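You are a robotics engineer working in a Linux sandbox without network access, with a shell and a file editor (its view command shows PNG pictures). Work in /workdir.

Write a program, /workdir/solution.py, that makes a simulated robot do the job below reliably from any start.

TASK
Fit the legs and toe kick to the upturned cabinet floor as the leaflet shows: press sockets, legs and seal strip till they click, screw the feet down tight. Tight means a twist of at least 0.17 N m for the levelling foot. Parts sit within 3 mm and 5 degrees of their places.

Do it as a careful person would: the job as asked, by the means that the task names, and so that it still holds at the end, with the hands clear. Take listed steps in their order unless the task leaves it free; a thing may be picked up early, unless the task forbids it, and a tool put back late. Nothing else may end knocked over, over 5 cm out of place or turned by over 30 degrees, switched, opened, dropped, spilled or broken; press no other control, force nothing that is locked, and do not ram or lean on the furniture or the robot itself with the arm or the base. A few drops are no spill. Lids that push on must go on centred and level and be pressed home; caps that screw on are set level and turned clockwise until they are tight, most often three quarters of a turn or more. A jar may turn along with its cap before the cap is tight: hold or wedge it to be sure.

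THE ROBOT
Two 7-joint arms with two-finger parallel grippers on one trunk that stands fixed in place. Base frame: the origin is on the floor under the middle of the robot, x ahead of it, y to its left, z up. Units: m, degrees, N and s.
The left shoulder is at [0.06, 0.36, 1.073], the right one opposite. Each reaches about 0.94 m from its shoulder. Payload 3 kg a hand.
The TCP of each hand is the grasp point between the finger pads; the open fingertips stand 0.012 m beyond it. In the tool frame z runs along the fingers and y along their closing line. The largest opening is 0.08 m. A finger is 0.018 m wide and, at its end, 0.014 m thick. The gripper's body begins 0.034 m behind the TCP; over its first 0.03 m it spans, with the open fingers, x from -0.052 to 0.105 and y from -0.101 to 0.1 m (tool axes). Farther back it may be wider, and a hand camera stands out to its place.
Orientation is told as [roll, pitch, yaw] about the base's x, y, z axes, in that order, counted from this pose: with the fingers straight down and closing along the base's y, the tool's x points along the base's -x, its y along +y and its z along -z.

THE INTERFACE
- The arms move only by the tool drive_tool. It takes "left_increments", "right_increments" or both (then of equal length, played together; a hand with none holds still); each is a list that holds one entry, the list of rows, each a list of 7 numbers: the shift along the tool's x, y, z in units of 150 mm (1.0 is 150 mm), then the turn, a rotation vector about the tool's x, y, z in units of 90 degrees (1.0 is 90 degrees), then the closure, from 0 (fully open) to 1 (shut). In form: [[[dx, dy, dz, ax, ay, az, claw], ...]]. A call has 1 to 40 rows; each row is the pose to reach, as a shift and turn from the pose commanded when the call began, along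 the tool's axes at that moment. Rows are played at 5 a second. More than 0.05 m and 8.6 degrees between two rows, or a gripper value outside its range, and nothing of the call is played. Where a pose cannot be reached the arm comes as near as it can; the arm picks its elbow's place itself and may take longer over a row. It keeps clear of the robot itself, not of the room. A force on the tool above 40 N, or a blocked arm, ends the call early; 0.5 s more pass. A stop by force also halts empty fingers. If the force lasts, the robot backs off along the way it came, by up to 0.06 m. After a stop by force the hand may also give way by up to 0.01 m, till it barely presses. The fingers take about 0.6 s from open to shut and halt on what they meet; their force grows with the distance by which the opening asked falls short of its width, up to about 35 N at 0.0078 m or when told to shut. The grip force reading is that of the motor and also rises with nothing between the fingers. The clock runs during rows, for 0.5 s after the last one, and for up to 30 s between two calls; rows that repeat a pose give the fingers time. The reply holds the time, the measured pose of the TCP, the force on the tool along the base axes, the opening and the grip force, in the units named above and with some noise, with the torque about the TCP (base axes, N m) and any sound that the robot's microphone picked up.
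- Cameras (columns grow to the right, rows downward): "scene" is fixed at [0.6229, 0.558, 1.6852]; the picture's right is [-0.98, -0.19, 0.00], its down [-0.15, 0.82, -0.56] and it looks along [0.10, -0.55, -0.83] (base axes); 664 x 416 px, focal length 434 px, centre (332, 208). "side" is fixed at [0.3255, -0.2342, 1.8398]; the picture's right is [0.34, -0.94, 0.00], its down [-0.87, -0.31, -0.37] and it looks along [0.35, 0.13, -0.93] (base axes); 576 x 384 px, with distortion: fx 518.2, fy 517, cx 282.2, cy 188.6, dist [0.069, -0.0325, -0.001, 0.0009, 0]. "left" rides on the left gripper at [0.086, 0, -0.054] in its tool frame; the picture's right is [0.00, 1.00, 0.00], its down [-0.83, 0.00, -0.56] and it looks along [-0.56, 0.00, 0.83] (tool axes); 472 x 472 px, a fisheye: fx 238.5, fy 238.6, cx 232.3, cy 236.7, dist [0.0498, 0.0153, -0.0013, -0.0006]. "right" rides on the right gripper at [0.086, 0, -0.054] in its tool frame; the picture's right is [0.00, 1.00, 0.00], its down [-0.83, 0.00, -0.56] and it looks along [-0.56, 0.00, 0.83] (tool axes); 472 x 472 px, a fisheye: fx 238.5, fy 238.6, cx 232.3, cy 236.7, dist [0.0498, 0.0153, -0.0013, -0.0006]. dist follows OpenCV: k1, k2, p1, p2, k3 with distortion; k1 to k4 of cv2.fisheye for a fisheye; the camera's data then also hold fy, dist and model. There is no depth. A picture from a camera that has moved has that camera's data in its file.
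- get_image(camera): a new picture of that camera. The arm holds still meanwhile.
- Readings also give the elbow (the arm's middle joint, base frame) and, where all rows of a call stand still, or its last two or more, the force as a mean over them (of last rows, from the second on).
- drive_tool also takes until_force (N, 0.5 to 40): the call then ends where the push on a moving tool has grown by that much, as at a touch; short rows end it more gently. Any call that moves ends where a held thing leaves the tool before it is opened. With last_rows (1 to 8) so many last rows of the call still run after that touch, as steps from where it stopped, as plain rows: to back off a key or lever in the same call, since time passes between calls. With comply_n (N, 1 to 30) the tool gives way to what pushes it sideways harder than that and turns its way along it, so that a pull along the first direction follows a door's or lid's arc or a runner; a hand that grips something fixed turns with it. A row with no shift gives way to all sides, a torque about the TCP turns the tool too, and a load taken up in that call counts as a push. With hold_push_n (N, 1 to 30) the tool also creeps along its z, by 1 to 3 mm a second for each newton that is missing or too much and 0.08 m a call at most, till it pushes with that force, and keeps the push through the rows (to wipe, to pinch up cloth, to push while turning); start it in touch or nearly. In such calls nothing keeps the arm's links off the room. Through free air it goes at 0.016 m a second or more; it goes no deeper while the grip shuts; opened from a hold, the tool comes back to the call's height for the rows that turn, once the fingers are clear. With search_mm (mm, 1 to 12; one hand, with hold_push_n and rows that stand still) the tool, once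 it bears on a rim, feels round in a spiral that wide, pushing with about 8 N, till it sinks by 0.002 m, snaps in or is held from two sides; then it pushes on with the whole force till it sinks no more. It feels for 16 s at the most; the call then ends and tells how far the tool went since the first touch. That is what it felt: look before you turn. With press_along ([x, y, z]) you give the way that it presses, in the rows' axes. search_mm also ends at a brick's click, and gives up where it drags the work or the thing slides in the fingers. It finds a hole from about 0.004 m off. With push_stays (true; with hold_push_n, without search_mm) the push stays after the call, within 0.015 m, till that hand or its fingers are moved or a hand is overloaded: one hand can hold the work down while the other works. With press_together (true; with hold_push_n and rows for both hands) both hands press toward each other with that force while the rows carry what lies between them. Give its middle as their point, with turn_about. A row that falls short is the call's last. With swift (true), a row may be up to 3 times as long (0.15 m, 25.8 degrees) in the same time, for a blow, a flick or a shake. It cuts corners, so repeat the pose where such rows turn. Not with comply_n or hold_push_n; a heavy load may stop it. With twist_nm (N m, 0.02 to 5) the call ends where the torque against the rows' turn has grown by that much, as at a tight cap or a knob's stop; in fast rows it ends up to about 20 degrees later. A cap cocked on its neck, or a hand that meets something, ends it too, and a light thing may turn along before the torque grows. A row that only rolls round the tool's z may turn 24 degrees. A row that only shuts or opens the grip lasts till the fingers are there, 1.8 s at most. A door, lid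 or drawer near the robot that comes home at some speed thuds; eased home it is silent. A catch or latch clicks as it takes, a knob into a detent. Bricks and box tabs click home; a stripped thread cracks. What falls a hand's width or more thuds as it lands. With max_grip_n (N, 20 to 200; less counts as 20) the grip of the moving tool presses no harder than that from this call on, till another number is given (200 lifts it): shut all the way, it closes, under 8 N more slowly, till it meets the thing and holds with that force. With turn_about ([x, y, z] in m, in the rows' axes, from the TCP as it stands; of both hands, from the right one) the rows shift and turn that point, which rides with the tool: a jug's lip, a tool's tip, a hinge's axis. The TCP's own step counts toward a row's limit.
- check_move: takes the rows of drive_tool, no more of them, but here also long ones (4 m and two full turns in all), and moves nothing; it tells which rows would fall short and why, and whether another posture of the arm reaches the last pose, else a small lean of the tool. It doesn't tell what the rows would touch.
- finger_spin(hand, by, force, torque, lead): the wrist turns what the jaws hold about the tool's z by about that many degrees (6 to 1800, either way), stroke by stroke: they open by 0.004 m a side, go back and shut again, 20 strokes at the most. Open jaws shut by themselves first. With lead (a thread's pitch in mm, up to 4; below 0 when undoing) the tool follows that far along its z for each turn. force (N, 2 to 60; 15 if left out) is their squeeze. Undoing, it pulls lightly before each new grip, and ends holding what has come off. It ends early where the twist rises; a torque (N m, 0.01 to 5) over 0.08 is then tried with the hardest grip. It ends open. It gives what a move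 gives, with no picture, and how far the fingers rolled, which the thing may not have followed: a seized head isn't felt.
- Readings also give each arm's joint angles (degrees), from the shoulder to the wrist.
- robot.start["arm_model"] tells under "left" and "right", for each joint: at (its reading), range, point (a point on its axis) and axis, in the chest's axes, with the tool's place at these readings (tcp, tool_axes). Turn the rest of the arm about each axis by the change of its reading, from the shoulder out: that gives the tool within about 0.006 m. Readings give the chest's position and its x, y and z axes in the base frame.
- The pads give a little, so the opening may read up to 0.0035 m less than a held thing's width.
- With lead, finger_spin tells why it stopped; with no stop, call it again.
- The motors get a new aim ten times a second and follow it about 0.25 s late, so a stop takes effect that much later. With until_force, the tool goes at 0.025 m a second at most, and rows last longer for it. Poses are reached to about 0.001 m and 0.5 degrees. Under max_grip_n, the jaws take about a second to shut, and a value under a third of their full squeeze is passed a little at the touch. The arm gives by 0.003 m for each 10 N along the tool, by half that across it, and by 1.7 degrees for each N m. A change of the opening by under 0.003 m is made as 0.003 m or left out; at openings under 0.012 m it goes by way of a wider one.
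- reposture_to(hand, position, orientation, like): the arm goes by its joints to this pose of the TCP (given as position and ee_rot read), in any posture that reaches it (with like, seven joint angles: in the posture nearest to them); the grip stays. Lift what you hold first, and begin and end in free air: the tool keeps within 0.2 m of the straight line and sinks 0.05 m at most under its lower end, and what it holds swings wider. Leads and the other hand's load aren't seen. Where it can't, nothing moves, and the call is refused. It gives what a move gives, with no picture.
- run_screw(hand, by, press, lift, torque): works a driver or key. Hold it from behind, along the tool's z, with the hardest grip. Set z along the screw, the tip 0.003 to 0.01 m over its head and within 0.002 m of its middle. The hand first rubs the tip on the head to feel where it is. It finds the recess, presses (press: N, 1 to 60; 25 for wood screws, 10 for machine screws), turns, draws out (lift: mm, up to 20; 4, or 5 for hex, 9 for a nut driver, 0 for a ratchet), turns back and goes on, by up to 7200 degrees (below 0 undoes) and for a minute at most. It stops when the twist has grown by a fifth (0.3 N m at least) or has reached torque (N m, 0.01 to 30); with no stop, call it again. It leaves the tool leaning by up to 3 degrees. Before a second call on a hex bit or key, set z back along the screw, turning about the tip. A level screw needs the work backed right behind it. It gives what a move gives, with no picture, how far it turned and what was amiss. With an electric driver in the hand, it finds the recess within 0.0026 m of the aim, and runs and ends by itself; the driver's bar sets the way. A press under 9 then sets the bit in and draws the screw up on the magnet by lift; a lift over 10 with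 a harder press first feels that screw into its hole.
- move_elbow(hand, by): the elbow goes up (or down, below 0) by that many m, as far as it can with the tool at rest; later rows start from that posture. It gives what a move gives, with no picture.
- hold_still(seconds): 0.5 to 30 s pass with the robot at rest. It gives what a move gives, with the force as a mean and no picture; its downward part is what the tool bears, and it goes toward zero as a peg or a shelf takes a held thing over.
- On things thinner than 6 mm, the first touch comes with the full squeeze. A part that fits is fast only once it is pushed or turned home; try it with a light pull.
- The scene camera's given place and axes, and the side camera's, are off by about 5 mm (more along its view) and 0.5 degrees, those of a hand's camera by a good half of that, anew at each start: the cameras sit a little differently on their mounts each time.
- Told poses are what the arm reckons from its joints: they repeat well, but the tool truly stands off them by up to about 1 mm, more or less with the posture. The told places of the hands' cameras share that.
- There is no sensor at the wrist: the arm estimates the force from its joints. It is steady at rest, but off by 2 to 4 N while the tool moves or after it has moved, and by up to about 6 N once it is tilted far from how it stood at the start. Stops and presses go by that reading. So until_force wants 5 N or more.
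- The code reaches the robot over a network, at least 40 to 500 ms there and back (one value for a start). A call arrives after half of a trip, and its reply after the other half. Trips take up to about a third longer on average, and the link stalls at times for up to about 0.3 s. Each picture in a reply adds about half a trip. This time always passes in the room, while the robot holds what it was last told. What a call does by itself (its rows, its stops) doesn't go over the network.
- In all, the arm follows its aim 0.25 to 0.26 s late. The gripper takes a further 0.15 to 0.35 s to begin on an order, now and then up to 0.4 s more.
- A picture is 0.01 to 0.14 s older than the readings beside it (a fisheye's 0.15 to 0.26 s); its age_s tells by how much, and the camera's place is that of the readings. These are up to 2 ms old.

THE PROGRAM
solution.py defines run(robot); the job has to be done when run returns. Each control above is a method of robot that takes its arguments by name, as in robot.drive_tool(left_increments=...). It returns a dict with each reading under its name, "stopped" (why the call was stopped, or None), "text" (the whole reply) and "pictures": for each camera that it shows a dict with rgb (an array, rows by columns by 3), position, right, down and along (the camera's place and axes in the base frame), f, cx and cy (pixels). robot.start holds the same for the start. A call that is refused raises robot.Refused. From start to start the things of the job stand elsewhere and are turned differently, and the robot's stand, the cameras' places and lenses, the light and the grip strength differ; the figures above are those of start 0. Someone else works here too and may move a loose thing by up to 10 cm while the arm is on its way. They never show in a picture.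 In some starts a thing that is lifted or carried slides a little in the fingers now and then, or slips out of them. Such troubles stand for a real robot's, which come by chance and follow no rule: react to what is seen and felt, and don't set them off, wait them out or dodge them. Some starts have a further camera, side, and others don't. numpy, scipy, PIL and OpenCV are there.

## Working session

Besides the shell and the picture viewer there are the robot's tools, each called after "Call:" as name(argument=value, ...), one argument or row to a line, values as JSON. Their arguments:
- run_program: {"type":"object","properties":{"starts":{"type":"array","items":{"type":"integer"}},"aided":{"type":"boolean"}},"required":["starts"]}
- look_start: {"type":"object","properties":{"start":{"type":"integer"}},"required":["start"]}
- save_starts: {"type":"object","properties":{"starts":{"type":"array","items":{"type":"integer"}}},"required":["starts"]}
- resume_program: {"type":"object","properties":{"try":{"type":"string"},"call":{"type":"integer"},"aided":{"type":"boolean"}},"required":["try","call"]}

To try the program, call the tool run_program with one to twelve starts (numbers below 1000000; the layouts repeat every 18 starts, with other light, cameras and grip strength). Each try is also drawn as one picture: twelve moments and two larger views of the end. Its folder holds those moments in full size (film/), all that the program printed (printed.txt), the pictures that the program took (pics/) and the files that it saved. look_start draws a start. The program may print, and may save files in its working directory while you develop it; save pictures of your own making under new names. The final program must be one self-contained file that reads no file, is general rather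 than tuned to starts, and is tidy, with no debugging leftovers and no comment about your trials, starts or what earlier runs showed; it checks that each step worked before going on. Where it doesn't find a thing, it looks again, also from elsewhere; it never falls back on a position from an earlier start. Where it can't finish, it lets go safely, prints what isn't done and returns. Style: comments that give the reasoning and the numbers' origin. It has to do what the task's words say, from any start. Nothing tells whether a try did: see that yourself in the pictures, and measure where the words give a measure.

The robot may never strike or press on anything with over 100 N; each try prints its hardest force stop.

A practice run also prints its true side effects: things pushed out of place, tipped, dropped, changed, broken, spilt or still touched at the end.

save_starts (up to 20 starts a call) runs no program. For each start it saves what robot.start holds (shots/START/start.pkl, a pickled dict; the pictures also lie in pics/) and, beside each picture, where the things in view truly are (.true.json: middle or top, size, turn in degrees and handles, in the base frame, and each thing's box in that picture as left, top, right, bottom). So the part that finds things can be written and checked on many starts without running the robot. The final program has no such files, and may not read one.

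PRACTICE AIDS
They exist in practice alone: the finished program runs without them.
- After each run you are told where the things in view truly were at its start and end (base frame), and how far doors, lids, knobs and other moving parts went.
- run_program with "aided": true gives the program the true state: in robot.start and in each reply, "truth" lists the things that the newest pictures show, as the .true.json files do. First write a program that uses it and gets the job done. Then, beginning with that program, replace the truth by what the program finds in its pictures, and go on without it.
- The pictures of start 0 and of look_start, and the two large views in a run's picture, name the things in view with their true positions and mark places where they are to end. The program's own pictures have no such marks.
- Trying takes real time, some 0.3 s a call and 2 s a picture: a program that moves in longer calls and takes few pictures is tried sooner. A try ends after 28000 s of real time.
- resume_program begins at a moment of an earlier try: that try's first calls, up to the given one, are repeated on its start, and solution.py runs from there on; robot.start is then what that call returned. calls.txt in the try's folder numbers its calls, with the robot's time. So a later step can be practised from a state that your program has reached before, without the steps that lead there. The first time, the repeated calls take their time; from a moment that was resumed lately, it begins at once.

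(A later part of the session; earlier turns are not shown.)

```bash
cd /workdir/dev; cat src/40* src/50*
```

```text
# ---------------------------------------------------------------------------------------------
# Moving an arm.
# ---------------------------------------------------------------------------------------------
class Trouble(Exception):
    """A step went wrong in a way that a new look and another attempt may mend."""


DOWN = np.diag([-1.0, 1.0, -1.0, 1.0])      # the tool with its fingers straight down
FINGERTIP = 12 * MM                         # beyond the TCP
PAD = 3.75 * MM                             # a pad's middle, beyond the TCP
OPEN = 0.08
FULL_STRETCH = 0.716                        # shoulder to wrist; a straight arm has 0.719


def tool(yaw, pitch=0, roll=0):
    return spin(Z, yaw) @ spin(Y, pitch) @ spin(X, roll) @ DOWN


def aimed(point, yaw, pitch, distance):
    """The tool pose whose camera has the point in the middle of its picture, that far away."""
    pose = tool(yaw, pitch)
    return shift(point - apply(pose @ CAMERA, distance * Z)) @ pose


def backed(pose, distance):
    return pose @ shift(-distance * Z)


def raised(pose, height):
    return shift(height * Z) @ pose


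def lean_and_yaw(pose):
    """The tool's orientation as a turn about the vertical and then a lean (rotation vector)."""
    lean = swing(-Z, pose[:3, 2])
    return rotation_vector(lean), bearing(lean[:3, :3].T @ -pose[:3, 0])


class Arm:
    def __init__(self, robot, readings, name):
        self.robot, self.readings, self.name = robot, readings, name
        self.side = 1 if name == 'left' else -1
        self.shoulder = np.array(readings['chest position']) + [0.06, 0.36 * self.side, 0]
        self.mount = np.zeros(6)        # where its camera truly sits, from the told pose
        self.drift = np.zeros(3)        # where this arm reads a point, from where the right one does
        self.held = None                # the part in the fingers, posed in the tool frame
        self.pinch = 0.0                # the opening at which it was gripped
        self.heard = ''
        self.snags = []                 # poses at which something went wrong
        self.aim, self.closure = self.pose, 1 - min(self.opening / OPEN, 1)

    def call(self, control, **arguments):
        try:
            reply = getattr(self.robot, control)(**arguments)
        except self.robot.Refused as refusal:
            raise Trouble(f'the robot refused: {refusal}') from refusal
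        self.readings.update(reply)
        self.heard += ' ' + str(reply.get('heard', ''))
        return reply

    def reading(self, name):
        return self.readings[f'{self.name}_{name}']

    @property
    def pose(self):
        return shift(self.reading('position') - self.drift) @ tool(*self.reading('ee_rot')[::-1])

    @property
    def opening(self):
        return self.reading('opening')

    @property
    def load(self):
        """The held part where it is in the room."""
        return self.held.at(self.pose @ self.held.pose)

    def mid_yaw(self, point):
        """The yaw at which the last joint is in the middle of its range of 164 degrees each way."""
        return bearing(point - self.shoulder) - 45 * self.side

    def stretch(self, pose):
        """Shoulder to wrist; the wrist is 0.207 m behind the TCP and 0.088 m aside."""
        fingers = pose[..., :3, 2]
        wrist = pose[..., :3, 3] - 0.207 * fingers - self.shoulder
        return np.hypot(norm(np.cross(wrist, fingers)) - 0.088, (wrist * fingers).sum(-1))

    def strain(self, pose):
        """0 for an easy pose, more toward the arm's limits or near a snag, infinite beyond."""
        stretch = self.stretch(pose)
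        if stretch > FULL_STRETCH or pose[1, 3] * self.side < -0.32:     # the other arm rests there
            return np.inf
        twist = abs(wrap(lean_and_yaw(pose)[1] - self.mid_yaw(place(pose))))
        if twist > 152:
            return np.inf
        snagged = sum(ramp(norm(np.divide(apart(pose, snag), (0.05, 30))), 1, 0) for snag in self.snags)
        return (25 * ramp(stretch, 0.68, FULL_STRETCH) ** 2 + 10 * ramp(twist, 110, 152) + twist / 60
                + 20 * snagged)

    def within_reach(self, pose, stretch):
        """The pose, drawn toward the shoulder till the arm is stretched no more than that."""
        while self.stretch(pose) > stretch:
            pose = shift(MM * unit(self.shoulder - place(pose)) * [1, 1, 0]) @ pose
        return pose

    def path(self, waypoints, pace=0.04, start=None):
        """Poses a row apart. The yaw always goes the way round that the last joint allows."""
        poses = []
        for a, b in itertools.pairwise([self.aim if start is None else start, *waypoints]):
            ends = []
            for pose in (a, b):
                lean, yaw = lean_and_yaw(pose)
                mid = self.mid_yaw(place(pose))
                ends.append(np.r_[place(pose), lean, mid + wrap(yaw - mid)])
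            change = ends[1] - ends[0]
            turn = np.hypot(norm(change[3:6]), change[6])
            # Downward it goes at half the pace: whatever is met there cannot give way.
            count = int(max(norm(change[:3]) / pace, -change[2] / 0.02, turn / 6.8)) + 1
            for row in np.linspace(*ends, count + 1)[1:]:
                poses.append(nudge(row[:6]) @ tool(row[6]))
        return poses

    def drive(self, poses, **options):
        """Plays the poses, in as many calls as it takes. Returns why it was stopped, or None."""
        while poses:
            steps = [inverse(self.aim) @ pose for pose in poses[:40]]
            turns = [rotation_vector(step) for step in steps]
            count = next((i for i, turn in enumerate(turns) if norm(turn) > 165), len(steps))
            rows = [[*(place(step) / 0.15).tolist(), *(turn / 90).tolist(), float(self.closure)]
                    for step, turn in zip(steps[:count], turns)]
            reply = self.call('drive_tool', **{self.name + '_increments': [rows]}, **options)
            # Rows count from the commanded pose. The arm lands some 0.4 mm off it at random, so
            # it is tracked, and taken from the readings where the robot has changed it.
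            goal, poses = poses[count - 1], poses[count:]
            error = inverse(goal) @ self.pose
            if reply['stopped'] or 'hold_push_n' in options or norm(place(error)) > 2 * MM:
                self.aim = self.pose
            else:
                self.aim = goal @ nudge(0.3 * np.r_[place(error), rotation_vector(error)])
            if self.held and self.opening < self.pinch / 3:
                name, self.held = self.held.kind.name, None
                raise Trouble(f'the {name} slipped out of the {self.name} hand')
            if reply['stopped']:
                return reply['stopped']
        return None

    def raise_elbow(self):
        """Left to itself the elbow wanders sideways, and the right one has a wall beside it.
        Joints 2 and 3 tell how far the arm's plane leans from the upright."""
        second, third = np.sin(np.radians(self.reading('joint angles')[1:3]))
        if abs(second * third) > np.sin(np.radians(15)):
            self.call('move_elbow', hand=self.name, by=0.3)

    def move(self, *waypoints, pace=0.04):
        """Through free air, a few rows at a time so as to mind the elbow. The last pose is
        repeated, so that the arm stands still for a picture."""
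        goal = waypoints[-1]
        poses, stopped = self.path(waypoints, pace) + [goal], None
        while poses and not stopped:
            self.raise_elbow()
            count = 6 if len(poses) > 8 else 8
            stopped, poses = self.drive(poses[:count]), poses[count:]
        if not stopped and 2 * MM < apart(self.pose, goal)[0] < 0.03:      # what was left of a push
            stopped = self.drive(self.path([goal]) + [goal])
        distance, turn = apart(self.pose, goal)
        if stopped or distance > 5 * MM or turn > 4:
            raise Trouble(f'the {self.name} arm did not get there ({stopped or "out of reach"})')

    def feel(self, *waypoints, pace=0.002, force=6):
        """Moves till there or till it touches something; returns how far short it stopped."""
        self.drive(self.path(waypoints, pace), until_force=force)
        return apart(self.pose, waypoints[-1])[0]

    def downward(self):
        """The way to aim for a straight push down. A loaded arm gives so that its hand would skid
        outward; aiming a fifth toward the shoulder cancels that."""
        return unit(0.2 * unit((self.shoulder - place(self.aim)) * [1, 1, 0]) - Z)

    def press(self, poses, force, **options):
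        """Plays the poses while pushing down. The push stays on afterward."""
        along = (self.downward() @ self.aim[:3, :3]).tolist()
        return self.drive(poses, hold_push_n=force, press_along=along, **options)

    def open(self, opening):
        self.held, self.closure = None, 1 - opening / OPEN
        self.drive([self.aim])

    def grip(self, held, force=200, square=True):
        """Shuts the jaws on a part. The pads give, so the opening reads up to 3.5 mm too little."""
        self.closure = 1
        self.drive([self.aim] * 2, max_grip_n=force)
        excess = self.opening / MM - held.rest.width
        if self.opening < 5 * MM or (square and not -4 < excess < 2.5):
            raise Trouble(f'the {self.name} hand did not get hold of the {held.kind.name}')
        self.held, self.pinch = held, self.opening

    def look(self):
        picture = self.call('get_image', camera=self.name)['pictures'][self.name]
        return View(picture, self.mount, self.pose, self.opening)


# ---------------------------------------------------------------------------------------------
# What stands where, and which hand poses that leaves free. Costs count in degrees of tilt.
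# ---------------------------------------------------------------------------------------------
HOVER = 0.06            # a hand comes to a part from this far back along its fingers
PLAY = 14 * MM          # the jaws open this much wider than the part
LEAST_ROOM = 3 * MM
STEEPEST_PUSH = 22      # the arm gives unevenly, so a more tilted hand would push sideways


@dataclasses.dataclass(eq=False)
class Grasp:
    arm: Arm
    thing: Thing
    held: Thing         # the same in the tool frame
    cost: float = 0.0
    square: bool = True     # else the shutting jaws will shove or turn the part

    @property
    def pose(self):
        return self.thing.pose @ inverse(self.held.pose)

    @property
    def opening(self):
        return clearing(self.held) if self.square else OPEN


def clearing(part):
    """The opening at which the jaws come to the part and leave it."""
    return part.rest.width * MM + PLAY


def is_upright(thing):
    return thing.pose[2, 2] > 0.95


def hand(pose, opening):
    return Thing(hand_solids(round(opening / MM)), pose)


def from_above(kind, yaw, pitch, handle=None):
    """The upright part in the tool frame, gripped by a hand that is turned so."""
    handle = kind.rests[0].handles[0] if handle is None else handle
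    return kind.at(inverse(shift(np.multiply(handle, MM)) @ tool(yaw, pitch) @ shift(-PAD * Z)))


def closing_lines(thing, step):
    """The directions in which jaws close squarely on the part."""
    return np.array([(thing.pose @ spin(Z, turn))[:3, :3] @ thing.rest.across * side
                     for turn in range(0, 180, step) for side in (1, -1)])


def squarely(thing):
    """The same as the tool's yaw, roll and pitch."""
    lines = closing_lines(thing, thing.rest.step)
    return np.c_[bearing(lines.T) - 90, np.degrees(np.arcsin(lines[:, 2])), 0 * lines[:, 2]]


def feasible(arm, thing, points, angles, offsets, costs, square):
    """Grasps from arrays of points on the part, the tool's yaw, roll and pitch, and the pads'
    offsets from the points. Only those that the arm reaches are kept, 3000 at the most."""
    poses = np.tile(DOWN, (len(angles), 1, 1))
    poses[:, :3, :3] = Rotation.from_euler('ZXY', angles, degrees=True).as_matrix() @ DOWN[:3, :3]
    poses[:, :3, 3] = points + np.einsum('nij,nj->ni', poses[:, :3, :3], offsets - PAD * Z)
    # The fingertips must stay off the ground, and off a socket's plate: the hand may go higher.
    floor = thing.heights()[0] + (20 * MM if thing.kind is SOCKET and is_upright(thing) else 2 * MM)
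    aside = (clearing(thing) if square else OPEN) / 2 + 14 * MM
    lifts = np.maximum(floor - poses[:, 2] @ [0, 0, FINGERTIP, 1] + abs(poses[:, 2, :2]) @ [9 * MM, aside], 0)
    poses[:, 2, 3] += lifts
    for i in np.flatnonzero((lifts < 6 * MM) & (arm.stretch(poses) < FULL_STRETCH))[:3000]:
        cost = costs[i] + arm.strain(poses[i]) + lifts[i] / MM
        if cost < np.inf:
            yield Grasp(arm, thing, thing.at(inverse(poses[i]) @ thing.pose), cost, square)


def square_grasps(arm, thing):
    """The ways to take a resting part without disturbing it."""
    rolls = (0, -10, 10) if thing.kind is LEG and not is_upright(thing) else (0,)
    ways = itertools.product(thing.rest.handles, squarely(thing), rolls, range(-40, 41, 5))
    handles, angles = np.array([(handle, turns + [0, roll, pitch])
                                for handle, turns, roll, pitch in ways]).swapaxes(0, 1)
    points = apply(thing.pose, handles * MM)
    costs = abs(angles) @ [0, 2, 1]
    if thing.kind is STRIP:     # the camera has to look toward the nearer end
        costs += 30 * (abs(wrap(bearing((points - thing.centre).T) - angles[:, 0])) > 90)
    return feasible(arm, thing, points, angles, 0 * angles, costs, True)


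def awkward_grasps(arm, thing):
    """Ways to get a far or cramped part out of its corner: anywhere along it, askew, with the
    edges of the pads, or off centre between wide open jaws. Too many for a grid, so sampled."""
    rest, random, count = thing.rest, np.random.default_rng(0), 600000
    lying_leg = thing.kind is LEG and not is_upright(thing)
    along = random.uniform(-0.3 if lying_leg else -1, 1, (count, 1))
    points = apply(thing.pose, (random.choice(rest.handles, count) + along * rest.run) * MM)
    # Rubber pads still hold a round part 25 degrees short of its widest place.
    short = random.uniform(0, 0.21 * rest.width * (rest.step == 15), (count, 1))
    points += short * MM * unit((arm.shoulder - thing.centre) * [1, 1, 0])
    skews = random.uniform(-1, 1, (count, 3)) * [55 if lying_leg else 8, 13, 52]
    offsets = random.uniform(-1, 1, (count, 3)) * [7, (OPEN / MM - rest.width) / 2 - 3, 7]
    costs = abs(skews) @ [1, 1, 0.3] + abs(offsets) @ [1, 1, 1] + offsets[:, ::2] ** 2 @ [0.3, 0.3] + 4 * short[:, 0]
    angles = random.choice(squarely(thing), count) * [1, 0.7, 1] + skews    # the jaws right a leaning part
    return feasible(arm, thing, points, angles, offsets * MM, costs, False)


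class World:
    def __init__(self, bench, leaflet):
        self.bench, self.leaflet = bench, leaflet
        self.clutter = np.empty((0, 3))
        self.loose = []
        self.fitted = {}        # (kind, station): the part, posed in the panel's frame
        self.done = set()       # those of them that are also home and tight

    @property
    def panel(self):
        return self.bench.panel

    def assembly(self, keys=None):
        return [part.at(self.panel @ part.pose) for key, part in self.fitted.items()
                if keys is None or key in keys]

    def fixtures(self):
        return [Thing(PANEL, self.panel), self.leaflet] + self.assembly()

    def lacking(self, kind):
        """How many parts of the kind are neither fitted nor known to lie somewhere."""
        return kind.count - [t.kind for t in self.loose + list(self.fitted.values())].count(kind)

    def seat(self, kind, station):
        """Where the part belongs. Toe kick and strip have no station."""
        if station is not None:
            return self.panel @ shift(STATIONS[station] + kind.seat * MM * Z)
        in_front = STATIONS[2:].mean(0) - CLIP_Y * MM * X
        return self.panel @ shift(in_front + kind.seat * MM * Z) @ spin(Z, -90)

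    def note_fitted(self, kind, station, proud=0.0):
        pose = inverse(self.panel) @ raised(self.seat(kind, station), proud)
        self.fitted[kind, station] = kind.at(pose)

    def guesses(self):
        """Lacking parts as they would stand had they dropped into a vacant seat."""
        return [kind.at(raised(self.seat(kind, station), kind.bears * MM)) for kind, station in STEPS
                if self.lacking(kind) and (kind, station) not in self.fitted]

    def review(self, views):
        """Measures anew the loose parts that the views show well; forgets those that are gone."""
        for thing in list(self.loose):
            others = [other for other in self.loose + self.fixtures() if other is not thing]
            clear = [view for view in views if norm(view.eye - thing.centre) < 0.33
                     and view.shows(thing.core(), others).mean() > 0.7]
            if clear:
                measured, support = judge(clear, thing, others)
                thing.pose = measured.pose
                if support < 0.5:
                    self.loose.remove(thing)

    def cloud(self, without=None):
        """Points on everything that a hand could meet. The panel's lie 3 mm low, so that a part
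        or a fingertip may come down on it."""
        parts = [thing for thing in self.loose + self.assembly() if thing is not without]
        return np.concatenate([self.clutter, self.leaflet.skin(8 * MM),
                               Thing(PANEL + CORNER_BLOCKS, raised(self.panel, -3 * MM)).skin(8 * MM)]
                              + [thing.skin(5 * MM) for thing in parts])

    def room(self, poses, opening, cloud, held=None, enough=0.012, least=LEAST_ROOM):
        """The least distance of the hand, and of what it holds, from anything, up to `enough`."""
        solids = hand_solids(round(opening / MM))
        whole, body = Thing(solids, np.eye(4)), Thing(solids[4:], np.eye(4))
        for pose in poses:
            corners = apply(pose, body.corners)
            # One wall stands at the bench's back edge, another 0.1 m beyond its right edge.
            enough = min(enough, corners[:, 2].min() - self.bench.height - 5 * MM,
                         self.bench.high[0] - corners[:, 0].max(),
                         corners[:, 1].min() - self.bench.low[1] + 0.1)
            enough = whole.at(pose).gap(cloud, enough)
            if held:
                enough = held.at(pose @ held.pose).gap(cloud, enough)
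            if enough < least:
                break
        return enough

    def crowding(self, pose, opening, cloud):
        """A cost for coming to the pose along the fingers and leaving upward; infinite if blocked."""
        way = [backed(pose, d) for d in (0, 0.015, 0.035, HOVER)] + [raised(pose, h) for h in (0.025, 0.05)]
        room = self.room(way, opening, cloud)
        return np.inf if room < LEAST_ROOM else 3 * (0.012 - room) / MM

    def hindrance(self, grasp, cloud):
        """The same for a grasp, whose hand must also clear the part itself."""
        own = hand(grasp.pose, grasp.opening).gap(grasp.thing.skin(3 * MM), 0.01)
        if own < (0.5 if grasp.square else 2.5) * MM:
            return np.inf
        return self.crowding(grasp.pose, grasp.opening, cloud)

    def seating(self, arm, held, station, cloud=None):
        """The cost and the tool's pose for fitting the held part, and for a foot the degrees that
        it can be turned from there. Without a cloud, a quick lower bound that ignores obstacles."""
        kind, seat = held.kind, self.seat(held.kind, station)
        tilt = angle(held.pose[:3, 2], -Z)
        if tilt > (STEEPEST_PUSH if kind is not FOOT else 37) or held.rest.width != kind.width:
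            return np.inf, None, 0
        if cloud is None and not kind.period:
            return tilt, None, 0
        options = []
        for turn in range(0, -360, -(kind.period or 15)):       # clockwise
            pose = seat @ spin(Z, turn) @ inverse(held.pose)
            cost = tilt + arm.strain(pose) + arm.strain(raised(pose, 0.05))
            if cloud is not None and cost < np.inf:
                cost += self.crowding(pose, clearing(held), cloud)
            options.append((cost, pose, 0))
        if kind is FOOT:
            free = [cost < np.inf for cost, _, _ in options] * 2 + [False]
            spans = [15 * (min(free.index(False, i) - i, 19) - 1) for i in range(len(options))]
            options = [(tilt + cost / 5 + 2000 / span if span >= 30 else np.inf, pose, span)
                       for (cost, pose, _), span in zip(options, spans)]
        return min(options, key=lambda option: option[0])

    def passing(self, giver, taker, held, station, cloud):
        """The cost of handing the part over in the air, the giver's pose, and the taker's grasp."""
        kind, best = held.kind, (np.inf, None, None)
        if held.pose[0, 2] > 0.5 and held.pose[2, 2] < 0.5:     # the giver's camera is in the way
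            return best
        givers = hand(np.eye(4), clearing(held)).skin(6 * MM)
        # The taker's jaws close the same way as the giver's, or across them.
        upright, yaws = kind.rests[0], bearing(held.pose[1, :3]) + np.arange(0, 360, 90)
        if upright.step == 180:
            yaws = (0, 180)
        for pitch, yaw, handle in itertools.product(sorted(range(-25, 26, 5), key=abs), yaws, upright.handles):
            taken = from_above(kind, yaw, pitch, handle)
            relative = held.pose @ inverse(taken.pose)
            lean = angle(relative[:3, 2], Z) / 2
            if (abs(pitch) + max(lean - 50, 0) > best[0] or lean > 75
                    or min(hand(backed(relative, d), clearing(taken)).gap(givers, 0.01)
                           for d in (0, 0.03, HOVER)) < 5 * MM):
                continue
            # The hands meet from left and right, leaning alike.
            across, up = unit(Z - relative[:3, 2]) * -giver.side, unit(-Z - relative[:3, 2])
            frame = np.eye(4)
            frame[:3, :3] = [np.cross(across, up), across, up]
            for height in (0.13, 0.155, 0.18, 0.21):
                meeting = place(self.panel) + [0, 0.06 * giver.side, height]
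                pose = shift(meeting - apply(frame, held.centre)) @ frame
                takes = [backed(pose @ relative, d) for d in (0, HOVER)]
                cost = giver.strain(pose) + taker.strain(takes[0]) + max(lean - 50, 0)
                if cost < best[0] and min(self.room([pose, backed(pose, HOVER)], clearing(held), cloud, held),
                                          self.room(takes, clearing(taken), cloud)) > 0.01:
                    cost += self.seating(taker, taken, station, cloud)[0]
                    if cost < best[0]:
                        best = cost, pose, Grasp(taker, kind.at(pose @ held.pose), taken)
                    break
        return best

    def spots(self, kind, near):
        """Flat, roomy places to lay a part on, the nearest to a point first."""
        radius = 0.045
        points = grid(self.bench.low, self.bench.high, self.bench.height, 0.02).reshape(-1, 3)
        points = points[self.bench.holds(points, radius + 0.02)]
        on_panel = self.bench.on_panel(points, -radius)
        on_panel &= norm(points[:, None, :2] - apply(self.panel, STATIONS)[:, :2]).min(1) > 0.065
        points[on_panel, 2] = self.panel[2, 3]
        points = points[(on_panel & (kind is SOCKET)) | ~self.bench.on_panel(points, radius + 0.02)]
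        cloud = self.cloud()
        standing = cloud[~self.bench.on_panel(cloud, 0.02) | (cloud[:, 2] > self.panel[2, 3])]
        room = cKDTree(standing[:, :2]).query(points[:, :2])[0]
        cost = norm((points - near)[:, :2]) + 3 * np.maximum(0.08 - room, 0)
        return [points[i] for i in np.argsort(cost) if room[i] > radius + 0.01]

    def layings(self, arm, held, near):
        """Ways to set the held part down: the tool's pose, and the part as it will then lie.
        Upright is best, if the hand need not lean by over 45 degrees for that."""
        kind, cloud, ways = held.kind, self.cloud(), []
        for rest in kind.rests:     # the part's symmetry leaves a choice of poses for the hand
            hold = min((spin(Z, turn) @ inverse(held.pose) for turn in range(0, 360, kind.period or 3)),
                       key=lambda hold: (rest.turn @ hold)[2, 2])
            ways.append((max(angle((rest.turn @ hold)[:3, 2], -Z), 45), rest, hold))
        ways = [way[1:] for way in sorted(ways, key=lambda way: way[0]) if way[0] < 55]
        for (rest, hold), spot in itertools.product(ways, self.spots(kind, near)[:80:2]):
            parts = [kind.resting(rest, spot, yaw) for yaw in range(0, 360, 15)]
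            for laid in sorted(parts, key=lambda laid: arm.strain(laid.pose @ hold)):
                pose = laid.pose @ hold
                if (arm.strain(pose) < 20 and laid.gap(cloud, 0.01) > 2 * MM
                        and self.bench.holds(apply(laid.pose, laid.corners)).all()
                        and self.crowding(pose, min(arm.opening + PLAY, OPEN), cloud) < np.inf):
                    yield pose, laid
```

```bash
cd /workdir/dev; sed -n 1,260p src/60*
```

```text
# ---------------------------------------------------------------------------------------------
# The job.
# ---------------------------------------------------------------------------------------------
# Where a hand stands to look the bench over, three views at a time: how far ahead of the panel's
# middle and aside of it, and the hand's yaw and pitch. The last round is for the panel itself.
ROUNDS = [((-0.03, 0.31, 0, 10), (0.13, 0.31, 0, 0), (0.07, 0.36, -75, 10)),
          ((-0.10, 0.22, 20, 15), (0.12, 0.37, -30, 5), (-0.02, 0.37, -110, 10)),
          ((-0.05, 0.07, 0, 10), (0.02, 0.10, -80, 10), (-0.10, 0.0, 25, 20))]


def aligned(thing, seat):
    """The least motion that takes the part to the seat, given its symmetry."""
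    motion = shift(place(seat) - place(thing.pose)) @ swing(thing.pose[:3, 2], seat[:3, 2], place(thing.pose))
    if thing.kind.period:
        off = bearing((inverse(seat) @ motion @ thing.pose)[:, 0])
        motion = spin(seat[:3, 2], -wrap(off, thing.kind.period), place(seat)) @ motion
    return motion


class Job:
    def __init__(self, robot):
        readings = dict(robot.start)
        self.arms = self.left, self.right = [Arm(robot, readings, name) for name in ('left', 'right')]
        self.active = self.right    # the arm that last set out
        self.world = None
        self.first_views, self.first_things = [], []
        self.unseen = 0             # how many parts the last search left unfound
        self.misses = 0             # failed attempts with the present hold on a part

    def partner(self, arm):
        return self.right if arm is self.left else self.left

    # ----- Getting about

    def route(self, arm, goal):
        """Up, across and down, as low as leaves 20 mm of room (else 8): what slips then falls least."""
        if self.world is None:
            return arm.move(goal)
        arm.snags.append(goal)      # till it has got there
        cloud, start = self.world.cloud(), arm.aim
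        opening = arm.opening if arm.held else max(arm.opening, (1 - arm.closure) * OPEN)
        lowest = min(start[2, 3], goal[2, 3])
        for room, height, inward in itertools.product((0.02, 0.008), np.arange(lowest, 1.15, 0.015),
                                                      (0, 0.06, 0.12)):
            ends = [arm.within_reach(raised(pose, max(height - pose[2, 3], 0)), FULL_STRETCH)
                    for pose in (start, goal)]
            half = arm.path(ends[1:], start=ends[0])
            way = [ends[0], shift(-inward * X) @ half[len(half) // 2], ends[1]]
            across = arm.path(way, pace=0.02, start=ends[0])
            # Even unseen, no small part stands higher than 45 mm.
            under = min((arm.held.at(pose @ arm.held.pose) if arm.held else hand(pose, opening)).heights()[0]
                        for pose in across)
            if (under > self.world.bench.height + 0.05 and max(map(arm.stretch, across)) < FULL_STRETCH + MM
                    and self.world.room(across, opening, cloud, arm.held, room, room) >= room):
                arm.move(*(pose for pose in way if apart(pose, start)[0] > MM), goal)
                return arm.snags.pop()
        raise Trouble(f'no free way for the {arm.name} arm')

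    def park(self, arm):
        home = shift([0.60, 0.56, 1.02] if arm is self.left else [0.64, -0.43, 1.03]) @ tool(0)
        if apart(arm.pose, home)[0] > 0.01:
            self.route(arm, home)

    def travel(self, arm, goal):
        self.park(self.partner(arm))
        self.active = arm
        self.route(arm, goal)

    def look_from(self, arm, pose):
        self.travel(arm, arm.within_reach(pose, 0.69))
        return arm.look()

    # ----- Finding things

    def find_panel(self):
        """The panel's rough pose from its 16 peg holes, whose spacing also tells its height."""
        for x, y in ((0.51, -0.15), (0.58, 0.0), (0.58, -0.3), (0.45, -0.05)):
            view = self.look_from(self.right, shift([x, y, 1.08]) @ tool(0))
            for below in (0.34, 0.38, 0.30, 0.42, 0.26):
                middle = np.array([x + 0.17, y, 1.08 - below])
                panel, count = match_panel(find_holes(view, middle, 0.3))
                if count >= 13:
                    return panel
        raise Trouble('the cabinet floor was not found')

    def calibrate_hand(self, arm, rough):
        """Finds how the camera sits on this hand, and returns the panel's pose as it sees it."""
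        views = []
        for ahead, aside, yaw, pitch, distance in (
                (-0.01, -0.07, 0, 10, 0.26), (-0.01, 0.07, 0, 10, 0.26), (-0.01, 0.03, 50, 10, 0.22),
                (0.04, 0.03, -10, 0, 0.20), (-0.03, 0.02, -70, 10, 0.22), (-0.01, 0.03, -150, 15, 0.24)):
            point = apply(rough, [ahead, aside * arm.side, 0])
            views.append(self.look_from(arm, aimed(point, yaw * arm.side, pitch, distance)))
        found = calibrate(views, rough)
        if found:
            # Pictures leave 2 mm of doubt between the camera's height and the panel's: feel it.
            touch = shift(apply(found[1], [-0.08, 0.02 * arm.side, FINGERTIP])) @ tool(-45 * arm.side)
            arm.closure = 1
            arm.move(raised(touch, 0.05), raised(touch, 0.012))
            touched = arm.feel(raised(touch, -0.012), force=5) > 3 * MM
            found = touched and calibrate(views, found[1], arm.pose[2, 3] - FINGERTIP)
            arm.move(raised(touch, 0.02))
            arm.closure = 0
            arm.move(raised(touch, 0.2))
        if not found:
            raise Trouble(f'the {arm.name} camera could not be set up on the peg holes')
        arm.mount, panel = found
        return panel

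    def survey(self, arm, panel, stands):
        return [self.look_from(arm, shift(place(panel) + [ahead, aside * arm.side, 0.25])
                               @ tool(yaw * arm.side, pitch))
                for ahead, aside, yaw, pitch in stands]

    def collect(self, views, side, on_panel=False, as_delivered=False):
        """The lacking parts that the views show on that side of the bench, with their support."""
        world, bench = self.world, self.world.bench
        span = sorted(world.panel[1, 3] + side * np.array((-0.15, 0.2) if on_panel else (0.1, 0.6)))
        area = np.array([[bench.low[0], max(span[0], bench.low[1] - 0.02)], [bench.high[0], span[1]]])
        grounds = [bench.height, world.panel[2, 3]] if on_panel else [bench.height]
        models = [kind.resting(rest, ground * Z) for kind in KINDS if world.lacking(kind) for ground in grounds
                  for rest in ([kind.rests[kind.delivered]] if as_delivered else kind.rests)]
        return find_parts(views, models, world.guesses() if on_panel else [], area, bench,
                          world.loose + world.fixtures())

    def adopt(self, found):
        """Takes the best finds for the lacking parts. One that lies in what was taken for clutter
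        has to be a sure find, and the clutter is then mapped anew."""
        world = self.world
        for thing in sorted(found, key=found.get, reverse=True):
            cluttered = thing.gap(world.clutter, 1) <= 0
            on_leg = [station for station in range(4) if thing.kind is FOOT
                      and apart(thing.pose, world.seat(FOOT, station))[0] < 0.015]
            if on_leg:      # it may have caught the thread, and must not be lifted then
                world.note_fitted(FOOT, on_leg[0], FOOT.bears * MM)
            elif world.lacking(thing.kind) and (found[thing] > 0.75 or not cluttered):
                world.loose.append(thing)
                if cluttered:
                    self.first_things.append(copy.copy(thing))
                    world.clutter = find_clutter(self.first_views, world.bench, self.first_things)

    def set_up(self):
        self.left.drift = np.zeros(3)
        panel = self.calibrate_hand(self.right, self.find_panel())
        views = {self.right: self.survey(self.right, panel, ROUNDS[0])}
        self.left.drift = place(self.calibrate_hand(self.left, panel)) - place(panel)
        views[self.left] = self.survey(self.left, panel, ROUNDS[0])
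        self.first_views = views[self.left] + views[self.right]
        bench = Bench(panel, self.first_views)
        self.world = world = World(bench, find_leaflet(self.first_views, bench))
        for arm in self.arms:
            self.adopt(self.collect(views[arm], arm.side, as_delivered=True))
        self.first_things = [copy.copy(thing) for thing in world.loose + world.fixtures()]
        world.clutter = find_clutter(self.first_views, bench, self.first_things)

    def search(self, kind, station):
        """Looks over the bench again, nearest places first, while a part that has gone astray is
        not found or none of the kind is known."""
        world = self.world
        here = (place(self.active.pose) - place(world.panel))[1]
        rounds = sorted(itertools.product(self.arms, ROUNDS),
                        key=lambda entry: abs(entry[0].side * entry[1][0][1] - here)
                        + 0.2 * (entry[1] is ROUNDS[1]))
        for arm, stands in rounds:
            if sum(map(world.lacking, KINDS)) <= self.unseen and (
                    (kind, station) in world.fitted or any(thing.kind is kind for thing in world.loose)):
                break
            views = self.survey(arm, world.panel, stands)
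            world.review(views)
            self.adopt(self.collect(views, arm.side, stands is ROUNDS[2]))
        self.unseen = sum(map(world.lacking, KINDS))

    # ----- Choosing how

    def onward(self, arm, held, station, cloud):
        """The cost of getting a held part to its seat without laying it down."""
        if angle(held.pose[:3, 2], -Z) < 40 and held.rest.width == held.kind.width:
            return self.world.seating(arm, held, station, cloud)[0]
        return 10 + self.world.passing(arm, self.partner(arm), held, station, cloud)[0]

    def choose_grasp(self, things, ways, station=..., limit=np.inf):
        """The cheapest of the ways to take one of the things. If a station is given, the part has
        to get there without being laid down, and that counts too."""
        world, options, known, best = self.world, [], {}, None
        for thing, arm in itertools.product(things, self.arms):
            cloud = world.cloud(without=thing)
            for grasp in ways(arm, thing):
                upright = station is not ... and is_upright(thing)
                options.append((grasp.cost + (world.seating(arm, grasp.held, station)[0] if upright else 0),
                                grasp, cloud))
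        for least, grasp, cloud in sorted(options, key=lambda option: option[0]):
            if least >= limit:
                break
            grasp.cost += world.hindrance(grasp, cloud)
            if grasp.cost < limit and station is not ...:
                # Grasps that hold the part alike, but for its symmetry, go on alike.
                pose, period = grasp.held.pose, grasp.thing.kind.period
                key = (grasp.arm, *pose[:3, 2].round(2), *place(pose).round(3),
                       period and round(bearing(pose[1, :3])) % period)
                if key not in known:
                    known[key] = self.onward(grasp.arm, grasp.held, station, cloud)
                grasp.cost += known[key]
            if grasp.cost < limit:
                best, limit = grasp, grasp.cost
        return best

    def choose_laying(self, arm, station):
        """The way to set the held part down from which it can be taken on best."""
        world, kind = self.world, arm.held.kind
        near = place(world.panel) + ([0, 0, 0] if kind is SOCKET else [-0.03, 0.25 * arm.side, 0])
        best, limit = None, 100
        for count, way in enumerate(itertools.islice(world.layings(arm, arm.held, near), 0, 72, 3)):
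            grasp = station is not ... and self.choose_grasp([way[1]], square_grasps, station, limit)
            if grasp:
                best, limit = way, grasp.cost
            elif best is None:
                best = way
            if limit < 25 + 5 * count:
                break
        if best is None:
            raise Trouble(f'no place to lay the {kind.name} down')
        return best

    # ----- Handling

    def check_hold(self, arm, view=None):
        """Measures how the part sits in the fingers. A leg held across shows this hand's camera
        little but its end, so that is left to the other hand's."""
        if view or arm.held.kind is not LEG or abs(arm.held.pose[2, 2]) > 0.7:
            view = view or arm.look()
            others = [] if apart(view.hand.pose, arm.pose)[0] < MM else [hand(arm.pose, arm.opening)]
            load, support = fit_held(view, arm.load, arm.pose, others)
            if support > 0.5:
                arm.held = load.at(inverse(arm.pose) @ load.pose)

    def close_in(self, grasp):
        """From the hover pose to the part, and grips it."""
        arm = grasp.arm
        arm.snags.append(grasp.pose)
        if arm.feel(grasp.pose, pace=0.005, force=7) > 2 * MM:
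            raise Trouble(f'the {arm.name} hand met something on its way to the {grasp.thing.kind.name}')
        arm.grip(grasp.held, square=grasp.square)
        arm.snags.pop()
        self.misses = 0 if grasp.square else 2
        if not grasp.square:    # the jaws have centred it, and if they shut to its width, turned it
            rest = arm.held.rest
            run = np.linspace(-1, 1, 41)[:, None, None] * rest.run
            points = apply(arm.held.pose, (rest.handles + run).reshape(-1, 3) * MM)
            motion = shift(-points[norm((points - PAD * Z) * [1, 0, 1]).argmin()] * Y)
            if arm.opening / MM < rest.width + 2:
                lines = closing_lines(arm.held, 1 if rest.step == 15 else rest.step)
                motion = swing(lines[lines[:, 1].argmax()], Y, PAD * Z) @ motion
            arm.held = arm.held.at(motion @ arm.held.pose)

    def take(self, grasp):
        arm, thing, world = grasp.arm, grasp.thing, self.world
        arm.closure = 1 - grasp.opening / OPEN
        # A long part is looked at from higher up, so that an end of it shows.
```

```bash
cd /workdir/dev; sed -n 260,500p src/60*; cat debug.py
```

```text
        # A long part is looked at from higher up, so that an end of it shows.
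        self.travel(arm, backed(grasp.pose, HOVER if thing.radius < 0.1 else 0.13))
        view = arm.look()
        others = [other for other in world.loose + world.fixtures() if other is not thing]
        measured, support = judge([view], thing, others)
        world.review([view])
        if support < 0.55:
            world.loose = [other for other in world.loose if other is not thing]
            arm.snags.append(grasp.pose)
            raise Trouble(f'the {thing.kind.name} is not where it was')
        thing.pose = measured.pose
        if world.hindrance(grasp, world.cloud(without=thing)) == np.inf:
            raise Trouble(f'there is less room round the {thing.kind.name} than it seemed')
        arm.move(backed(grasp.pose, 0.045))
        world.loose = [other for other in world.loose if other is not thing]
        self.close_in(grasp)
        arm.move(raised(arm.aim, 0.035), pace=0.015)
        self.check_hold(arm)

    def let_go(self, arm):
        if arm.held:
            arm.open(min(arm.opening + PLAY, OPEN))
        arm.move(backed(arm.aim, HOVER), pace=0.02)

    def hand_over(self, giver, pose, grasp):
        taker = grasp.arm
        self.travel(giver, pose)
        taker.closure = 1 - grasp.opening / OPEN
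        self.route(taker, backed(grasp.pose, 0.11))
        taker.move(backed(grasp.pose, 0.05))
        self.check_hold(giver, taker.look())
        grasp.thing.pose = inverse(aligned(giver.load, grasp.thing.pose)) @ grasp.thing.pose
        givers = hand(giver.pose, giver.opening + PLAY).skin(6 * MM)
        if hand(grasp.pose, grasp.opening).gap(givers, 0.01) < 2 * MM:
            raise Trouble(f'the {grasp.thing.kind.name} has slid in the {giver.name} hand')
        taker.move(backed(grasp.pose, 0.04))
        self.close_in(grasp)
        self.let_go(giver)
        self.park(giver)
        self.active = taker
        self.check_hold(taker)

    def lay_down(self, arm, station):
        pose, laid = self.choose_laying(arm, station)
        self.travel(arm, raised(pose, 0.03))
        arm.feel(raised(pose, -8 * MM), force=5)
        self.world.loose.append(laid)
        self.let_go(arm)

    # ----- Fitting

    def sight_seat(self, view, kind, station, hidden_by):
        """The part's seat as this picture shows it. The same picture shows the held part, so the
        errors of arm and camera drop out."""
        world = self.world
        holes = [Thing(HOLE, world.panel @ shift(hole)) for number, hole in enumerate(HOLES)
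                 if (SOCKET, number // 4) not in world.fitted]
        seat = world.seat(kind, station)
        fit = Fit([view], holes + world.assembly(), [2 * MM, 2 * MM, 0.5 * MM, 0, 0, 0.5],
                  shift(place(seat)), hidden_by + world.loose, windows=(3, 2, 1.2, 0.8))
        if fit.support < 0.4:       # a poor picture: the panel's last measure has to do
            return seat
        # The panel has 2 mm of play between its corner blocks; the bench keeps its height.
        world.bench.panel = raised(fit.motion @ world.panel, -fit.step[2])
        return fit.motion @ seat

    def set_on(self, arm, station, pose):
        """Lines the part up over its seat and lowers it till it bears. Returns the seated pose."""
        kind = arm.held.kind
        above = (kind.entry + 12) * MM
        self.travel(arm, raised(pose, above))
        for _ in range(3):
            view = arm.look()
            self.check_hold(arm, view)
            pose = aligned(arm.load, self.sight_seat(view, kind, station, [arm.load])) @ arm.pose
            distance, turn = apart(arm.pose, raised(pose, above))
            if distance < 2.5 * MM and turn < 1.5:
                break
            arm.move(raised(pose, above))
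        arm.heard = ''
        arm.feel(raised(pose, above - 8 * MM), raised(pose, -MM))
        # Caught on a rim: feel round for the way in. Nothing would stop the strip lengthwise.
        if arm.pose[2, 3] - pose[2, 3] > (kind.bears + 2.5) * MM and kind is not STRIP:
            arm.press([arm.aim] * 10, 10, search_mm=4)
        return pose

    def press_home(self, arm):
        if 'snap' not in arm.heard:
            arm.press([arm.aim] * 10, 30)
        for _ in range(5):      # beyond 30 N, in steps of about 4 N up to the robot's own stop
            if 'snap' in arm.heard or arm.drive([shift(2.2 * MM * arm.downward()) @ arm.aim] * 3):
                break
        arm.press([arm.aim] * 5, 2)
        if 'snap' not in arm.heard:
            raise Trouble(f'the {arm.held.kind.name} did not click')

    def stroke(self, arm, station, span):
        """Turns the gripped foot clockwise under a light push, as far as the hand has room, and
        lets go. Returns how high the foot then stands and the twist that it held against."""
        world, start, foot = self.world, arm.aim, arm.load
        axis, turned, stopped = place(foot.pose), 0, None
        while turned < span - 12 and not stopped:
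            # 90 degrees a call, so that the push is taken up anew as the foot sinks.
            turns = np.linspace(turned, min(turned + 90, span - 12), 13)[1:]
            level = raised(start, arm.pose[2, 3] - start[2, 3])
            stopped = arm.press([spin(Z, -turn, axis) @ level for turn in turns], 5, twist_nm=0.5)
            turned = turns[-1]
        # The wrist's own friction blurs its torque by 0.2 N m. So the pads are wound on till they
        # slip on a tight foot, and the twist is what the reading drops by as they let go.
        arm.drive([spin(Z, -turn, axis) @ arm.aim for turn in (3, 6, 9, 12, 12, 12)])
        proud = arm.load.pose[2, 3] - world.seat(FOOT, station)[2, 3]
        twist = arm.reading('wrist_torque')[2]
        arm.open(FOOT.width * MM + PLAY)
        world.note_fitted(FOOT, station, proud)
        return proud, twist - arm.reading('wrist_torque')[2]

    def screw_down(self, station):
        """Tightens a foot that stands on its leg, stroke by stroke, from the roomiest hold."""
        world = self.world
        foot = world.fitted.pop((FOOT, station))
        cloud = world.cloud()
        world.fitted[FOOT, station] = foot
        holds = [(arm, from_above(FOOT, 0, pitch)) for arm in self.arms for pitch in range(-30, 31, 5)]
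        arm, held = min(holds, key=lambda hold: world.seating(*hold, station, cloud)[0]
                        + 10 * (hold[0] is not self.active))
        _, start, span = world.seating(arm, held, station, cloud)
        if span == 0:
            raise Trouble('there is no room to turn the foot')
        axis, proud = place(world.seat(FOOT, station)), foot.pose[2, 3] - FOOT.seat * MM
        arm.closure = 1 - (FOOT.width * MM + PLAY) / OPEN
        # The thread's pitch is 3 mm, so three turns take the foot home; six are allowed.
        for _ in range(6 * 360 // (span - 12) + 1):
            ways = [spin(Z, -turn, axis) @ raised(start, proud + 4 * MM) for turn in np.arange(0, span + 1, 6.5)]
            nearest = min(range(len(ways)), key=lambda i: apart(ways[i], arm.aim)[1])
            if np.less(apart(ways[nearest], arm.aim), (8 * MM, 8)).all():
                arm.move(*ways[nearest::-1], raised(start, proud))      # back round the foot
            else:
                self.travel(arm, backed(raised(start, proud), HOVER))
                arm.feel(raised(start, proud), pace=0.005, force=7)
            # Under 25 N of grip the pads slip at about 0.5 N m, which spares the thread.
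            del world.fitted[FOOT, station]     # till the jaws have found it there
            arm.grip(FOOT.at(inverse(arm.pose) @ raised(start, proud) @ held.pose), force=25)
            proud, twist = self.stroke(arm, station, span)
            if twist > 0.26 and proud < 5 * MM:     # half as much again as the 0.17 N m asked for
                self.let_go(arm)
                return
        raise Trouble('the foot does not get tight')

    def install(self, arm, station, pose, span):
        kind = arm.held.kind
        pose = self.set_on(arm, station, pose)
        proud = arm.pose[2, 3] - pose[2, 3]
        if kind is FOOT:    # it is never lifted again: if it has caught the thread, the leg comes too
            self.stroke(arm, station, span)
            return
        if kind is not BOARD:
            self.press_home(arm)
        elif proud > 5 * MM:        # its clips just slide down the legs
            raise Trouble('the toe kick does not go on')
        self.world.note_fitted(kind, station)
        self.world.done.add((kind, station))
        self.let_go(arm)

    def advance(self, kind, station):
        """Does the next step toward having a part of that kind home at the station."""
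        world = self.world
        arm = next((arm for arm in self.arms if arm.held), None)
        if arm is None:
            self.search(kind, station)
            if (kind, station) in world.fitted:
                self.screw_down(station)
                return world.done.add((kind, station))
            # What has fallen on the panel comes first: it may be in the way there.
            things = [thing for thing in world.loose if thing.kind is kind]
            things = [thing for thing in things if world.bench.on_panel(thing.centre)] or things
            grasp = (self.choose_grasp(things, square_grasps, station)
                     or self.choose_grasp(things, square_grasps) or self.choose_grasp(things, awkward_grasps))
            if grasp is None:
                self.unseen = 0
                raise Trouble(f'no {kind.name} is in sight and in reach')
            return self.take(grasp)
        cloud = world.cloud()
        if self.misses < 2:     # else a fresh hold is the likeliest cure
            cost, pose, span = world.seating(arm, arm.held, station, cloud)
            if cost < np.inf:
                return self.install(arm, station, pose, span)
            if angle(arm.held.pose[:3, 2], -Z) > 40 or arm.held.rest.width != kind.width:
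                cost, pose, grasp = world.passing(arm, self.partner(arm), arm.held, station, cloud)
                if cost < np.inf:
                    return self.hand_over(arm, pose, grasp)
        return self.lay_down(arm, station)

    def back_off(self):
        """Gets both hands clear of whatever they were at: the empty ones first."""
        self.misses += 1
        for arm in sorted(self.arms, key=lambda arm: arm.held is not None):
            with contextlib.suppress(Trouble):
                if arm.held:
                    arm.move(raised(arm.aim, 0.05))
                elif arm.pose[2, 3] < 1.0:
                    arm.open(min(max(arm.opening + 0.01, 0.035), OPEN))
                    arm.move(backed(arm.aim, 0.05))

    def persist(self, step, finished, attempts):
        """Repeats the step till the condition holds, backing off from whatever goes wrong."""
        for _ in range(attempts):
            try:
                step()
            except Trouble as trouble:
                print(f'Trouble: {trouble}.')
                self.back_off()
            if finished():
                return True
        return False

    def work(self):
        if self.persist(self.set_up, lambda: self.world, 3):
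            for step in STEPS:
                if not self.persist(lambda: self.advance(*step), lambda: step in self.world.done, 20):
                    break

    def leave(self):
        """Puts down what is still held, takes the hands clear, and tells what is not done."""
        for arm in self.arms:
            if arm.held:
                self.persist(lambda: self.lay_down(arm, ...), lambda: not arm.held, 3)
            self.persist(lambda: self.park(arm), lambda: arm.pose[2, 3] > 1.0, 3)
        undone = [kind.name for kind, station in STEPS
                  if not self.world or (kind, station) not in self.world.done]
        print('Not done: ' + ', '.join(undone) + '.' if undone else 'All parts are fitted.')


def run(robot):
    job = Job(robot)
    try:
        job.work()
    finally:
        job.leave()


# ======================= development only =======================
import pickle, time, traceback, sys, os
np.set_printoptions(precision=2, suppress=True, linewidth=200)
_LOG = open('log.txt', 'w', buffering=1); _S = {'call': 0, 'pic': 0, 'job': None, 'truth': None, 't': 0, 'depth': 0}
def log(*a): print(f"[{_S['call']:4d} {_S['t']:6.1f}]", *a, file=_LOG)
_print = print
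def print(*a, **k):
    _print(*a, **k)
    if 'file' not in k: log('PRINT', *a)
def _pp(T):
    l, y = lean_and_yaw(T); return f"{place(T)*1000} lean {l[:2]} yaw {y:.1f}"
class _Robot:
    def __init__(s, r): s.r = r; s.start = r.start; s.Refused = r.Refused
    def __getattr__(s, name):
        def f(**k):
            r = getattr(s.r, name)(**k); _S['call'] += 1; _S['t'] = r.get('time_s', _S['t'])
            if r.get('truth'): _S['truth'] = r['truth']
            h = 'left' if 'left_increments' in k or k.get('hand') == 'left' else 'right'
            if name != 'get_image' and h + '_position' in r:
                n = len(k[h + '_increments'][0]) if h + '_increments' in k else 0
                o = {a: b for a, b in k.items() if 'increments' not in a and a != 'press_along'}
                extra = {a: b for a, b in r.items() if not a.startswith(('left', 'right', 'chest', 'time', 'text', 'stopped', 'pictures', 'truth'))}
                log('    .', h[0], name if name != 'drive_tool' else n, o or '', np.array(r[h + '_position']) * 1000, r[h + '_ee_rot'], 'F', r[h + '_force'], 'T', r[h + '_wrist_torque'], 'o', r[h + '_opening'], r[h + '_finger_force'], 'J', np.array(r[h + '_joint angles']).round().astype(int), 'Ey', round(r[h + '_elbow'][1], 2), 'sw', round(np.degrees(np.arcsin(np.prod(np.sin(np.radians(r[h + '_joint angles'][1:3])))))), extra or '', ('STOP ' + r['stopped'][:110]) if r['stopped'] else '')
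            return r
        return f
_look = Arm.look
def _newlook(self):
    v = _look(self); picture = self.readings['pictures'][self.name]; v.n = _S['pic']; _S['pic'] += 1
    w = _S['job'].world
    th = lambda t: (t.kind.name, t.pose)
    pickle.dump(dict(pic={k: x for k, x in picture.items()}, mount=self.mount, pose=self.pose, opening=self.opening, drift=self.drift, truth=_S['truth'], held=self.held and th(self.held), name=self.name, call=_S['call'],
                     loose=w and [th(t) for t in w.loose], fitted=w and [th(t) for t in w.assembly()], panel=w and w.panel), open(f'v{v.n:03d}.pkl', 'wb'))
    note = ''
    for a in _S['job'].arms:
        if a.held and _S['truth']:
            L = a.load; c = [t for t in _S['truth'] if t['name'].split()[-1] in L.kind.name + ' board' and norm(np.array(t['centre']) - L.centre) < 0.04 and ('board' not in t['name'] or L.kind is BOARD)]
            if c:
                t = min(c, key=lambda t: norm(np.array(t['centre']) - L.centre)); e = (np.array(t['centre']) - L.centre) @ a.pose[:3, :3] * 1000
                note += f" HELD {a.name[0]} {L.kind.name} err(tool) {e.round(1)} tilt {t['tilt']} vs {angle(L.pose[:3,2], Z):.0f} yaw {wrap(t['yaw'] - bearing(L.pose[:,0]), 90):.0f}"
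    log('  look', v.n, self.name, note); return v
Arm.look = _newlook
_fit = Fit.__init__
def _newfit(self, views, things, doubt, axes, *a, **k):
    _fit(self, views, things, doubt, axes, *a, **k)
    who = sys._getframe(1).f_code.co_name
    if who not in ("fit_resting", "find_leaflet", "fitted"):
        log('  fit', who, [v.n for v in views], len(things), 'step', self.step * [1e3, 1e3, 1e3, 1, 1, 1], 'spread', self.spread * [1e3, 1e3, 1e3, 1, 1, 1], f'seen {self.seen:.2f} sup {self.support:.2f}')
Fit.__init__ = _newfit
def _short(x):
    if isinstance(x, Arm): return x.name
    if isinstance(x, Kind): return x.name
    if isinstance(x, Grasp): return f'Grasp({x.arm.name} {x.thing.kind.name} {x.thing.centre*1000} {_pp(x.pose)} cost {x.cost:.0f})'
    if isinstance(x, np.ndarray) and x.shape == (4, 4): return _pp(x)
    if isinstance(x, (int, float, str, type(None))): return str(x)
    if isinstance(x, Thing): return f'{x.kind and x.kind.name}@{x.centre*1000}'
    return type(x).__name__
def _trace(cls, name, after=None):
    f = getattr(cls, name)
    def g(self, *a, **k):
        t = time.process_time(); log('>', name, *map(_short, a))
        r = f(self, *a, **k); dt = time.process_time() - t
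        if r is not None or after or dt > 3: log('<', name, _short(r), f'{dt:.1f}s', after(self, *a) if after else '')
        return r
    setattr(cls, name, g)
def _dump(job, *a):
    w = job.world
    pickle.dump(dict(low=w.bench.low, high=w.bench.high, panel=w.panel, leaflet=w.leaflet.pose, clutter=w.clutter, loose=[(t.kind.name, t.pose) for t in w.loose], mounts=[a.mount for a in job.arms], drift=job.left.drift), open('world.pkl', 'wb'))
    return f'panel {place(w.panel)*1000} {bearing(w.panel[:,0]):.2f} drift {job.left.drift*1000} bench {w.bench.low} {w.bench.high} clutter {len(w.clutter)} ' + ' | '.join(_short(t) for t in w.loose)
for _n in TRACE: 
    if hasattr(Job, _n): _trace(Job, _n, {'set_up': _dump, 'set_on': lambda j, arm, *a: f'z {arm.pose[2,3]*1000:.1f}'}.get(_n))
_fh = fit_held
def fit_held(view, load, tool, others=()):
    r, s = _fh(view, load, tool, others)
    log('  hold', view.n, load.kind.name, 'moved', ((r.centre - load.centre) @ tool[:3, :3] * 1000).round(1), f'{angle(r.pose[:3,2], load.pose[:3,2]):.1f} sup {s:.2f}'); return r, s
_adopt = Job.adopt
def _newadopt(self, found):
    log('  found', ' | '.join(f'{_short(t)} {s:.2f}' for t, s in found.items())); _adopt(self, found)
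Job.adopt = _newadopt
_stroke = Job.stroke
def _newstroke(self, arm, station, span):
    p, t = _stroke(self, arm, station, span); log(f'  stroke {span} proud {p*1000:.1f} twist {t:.2f}'); return p, t
Job.stroke = _newstroke
_K = {k.name: k for k in KINDS}
def _state(job):
    w = job.world; th = lambda t: t and (t.kind.name, t.pose)
    return dict(bench=dict(vars(w.bench)), leaflet=w.leaflet.pose, clutter=w.clutter, loose=[th(t) for t in w.loose], fitted={(k.name, st): t.pose for (k, st), t in w.fitted.items()},
                arms=[dict(mount=a.mount, drift=a.drift, held=th(a.held), pinch=a.pinch, aim=a.aim, closure=a.closure) for a in job.arms], done=[(k.name, st) for k, st in w.done], active=job.active.name, unseen=job.unseen, pic=_S['pic'], call=_S['call'])
def _restore(job, d):
    th = lambda t: t and _K[t[0]].at(t[1])
    b = Bench.__new__(Bench); vars(b).update(d['bench']); w = job.world = World(b, Thing(LEAFLET, d['leaflet']))
    w.clutter = d['clutter']; w.loose = [th(t) for t in d['loose']]; w.fitted = {(_K[k], st): _K[k].at(p) for (k, st), p in d['fitted'].items()}
    for a, e in zip(job.arms, d['arms']): vars(a).update(e); a.held = th(e['held'])
    w.done = {(_K[k], st) for k, st in d['done']}; job.active = getattr(job, d['active']); job.unseen = d['unseen']; _S['pic'] = d['pic']; _S['call'] = d['call']
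_advance = Job.advance
def _newadvance(self, kind, station):
    pickle.dump(_state(self), open(f"s{_S['call']}.pkl", 'wb')); log('ADVANCE', kind.name, station); return _advance(self, kind, station)
Job.advance = _newadvance
_init = Job.__init__
def _newinit(self, robot): _S['job'] = self; _init(self, robot)
Job.__init__ = _newinit
_run = run
def run(robot):
    t = time.process_time()
    try: _run(_Robot(robot))
    except Exception:
        log(traceback.format_exc()); _print(traceback.format_exc()[-600:])
    log('END cpu', time.process_time() - t)
```

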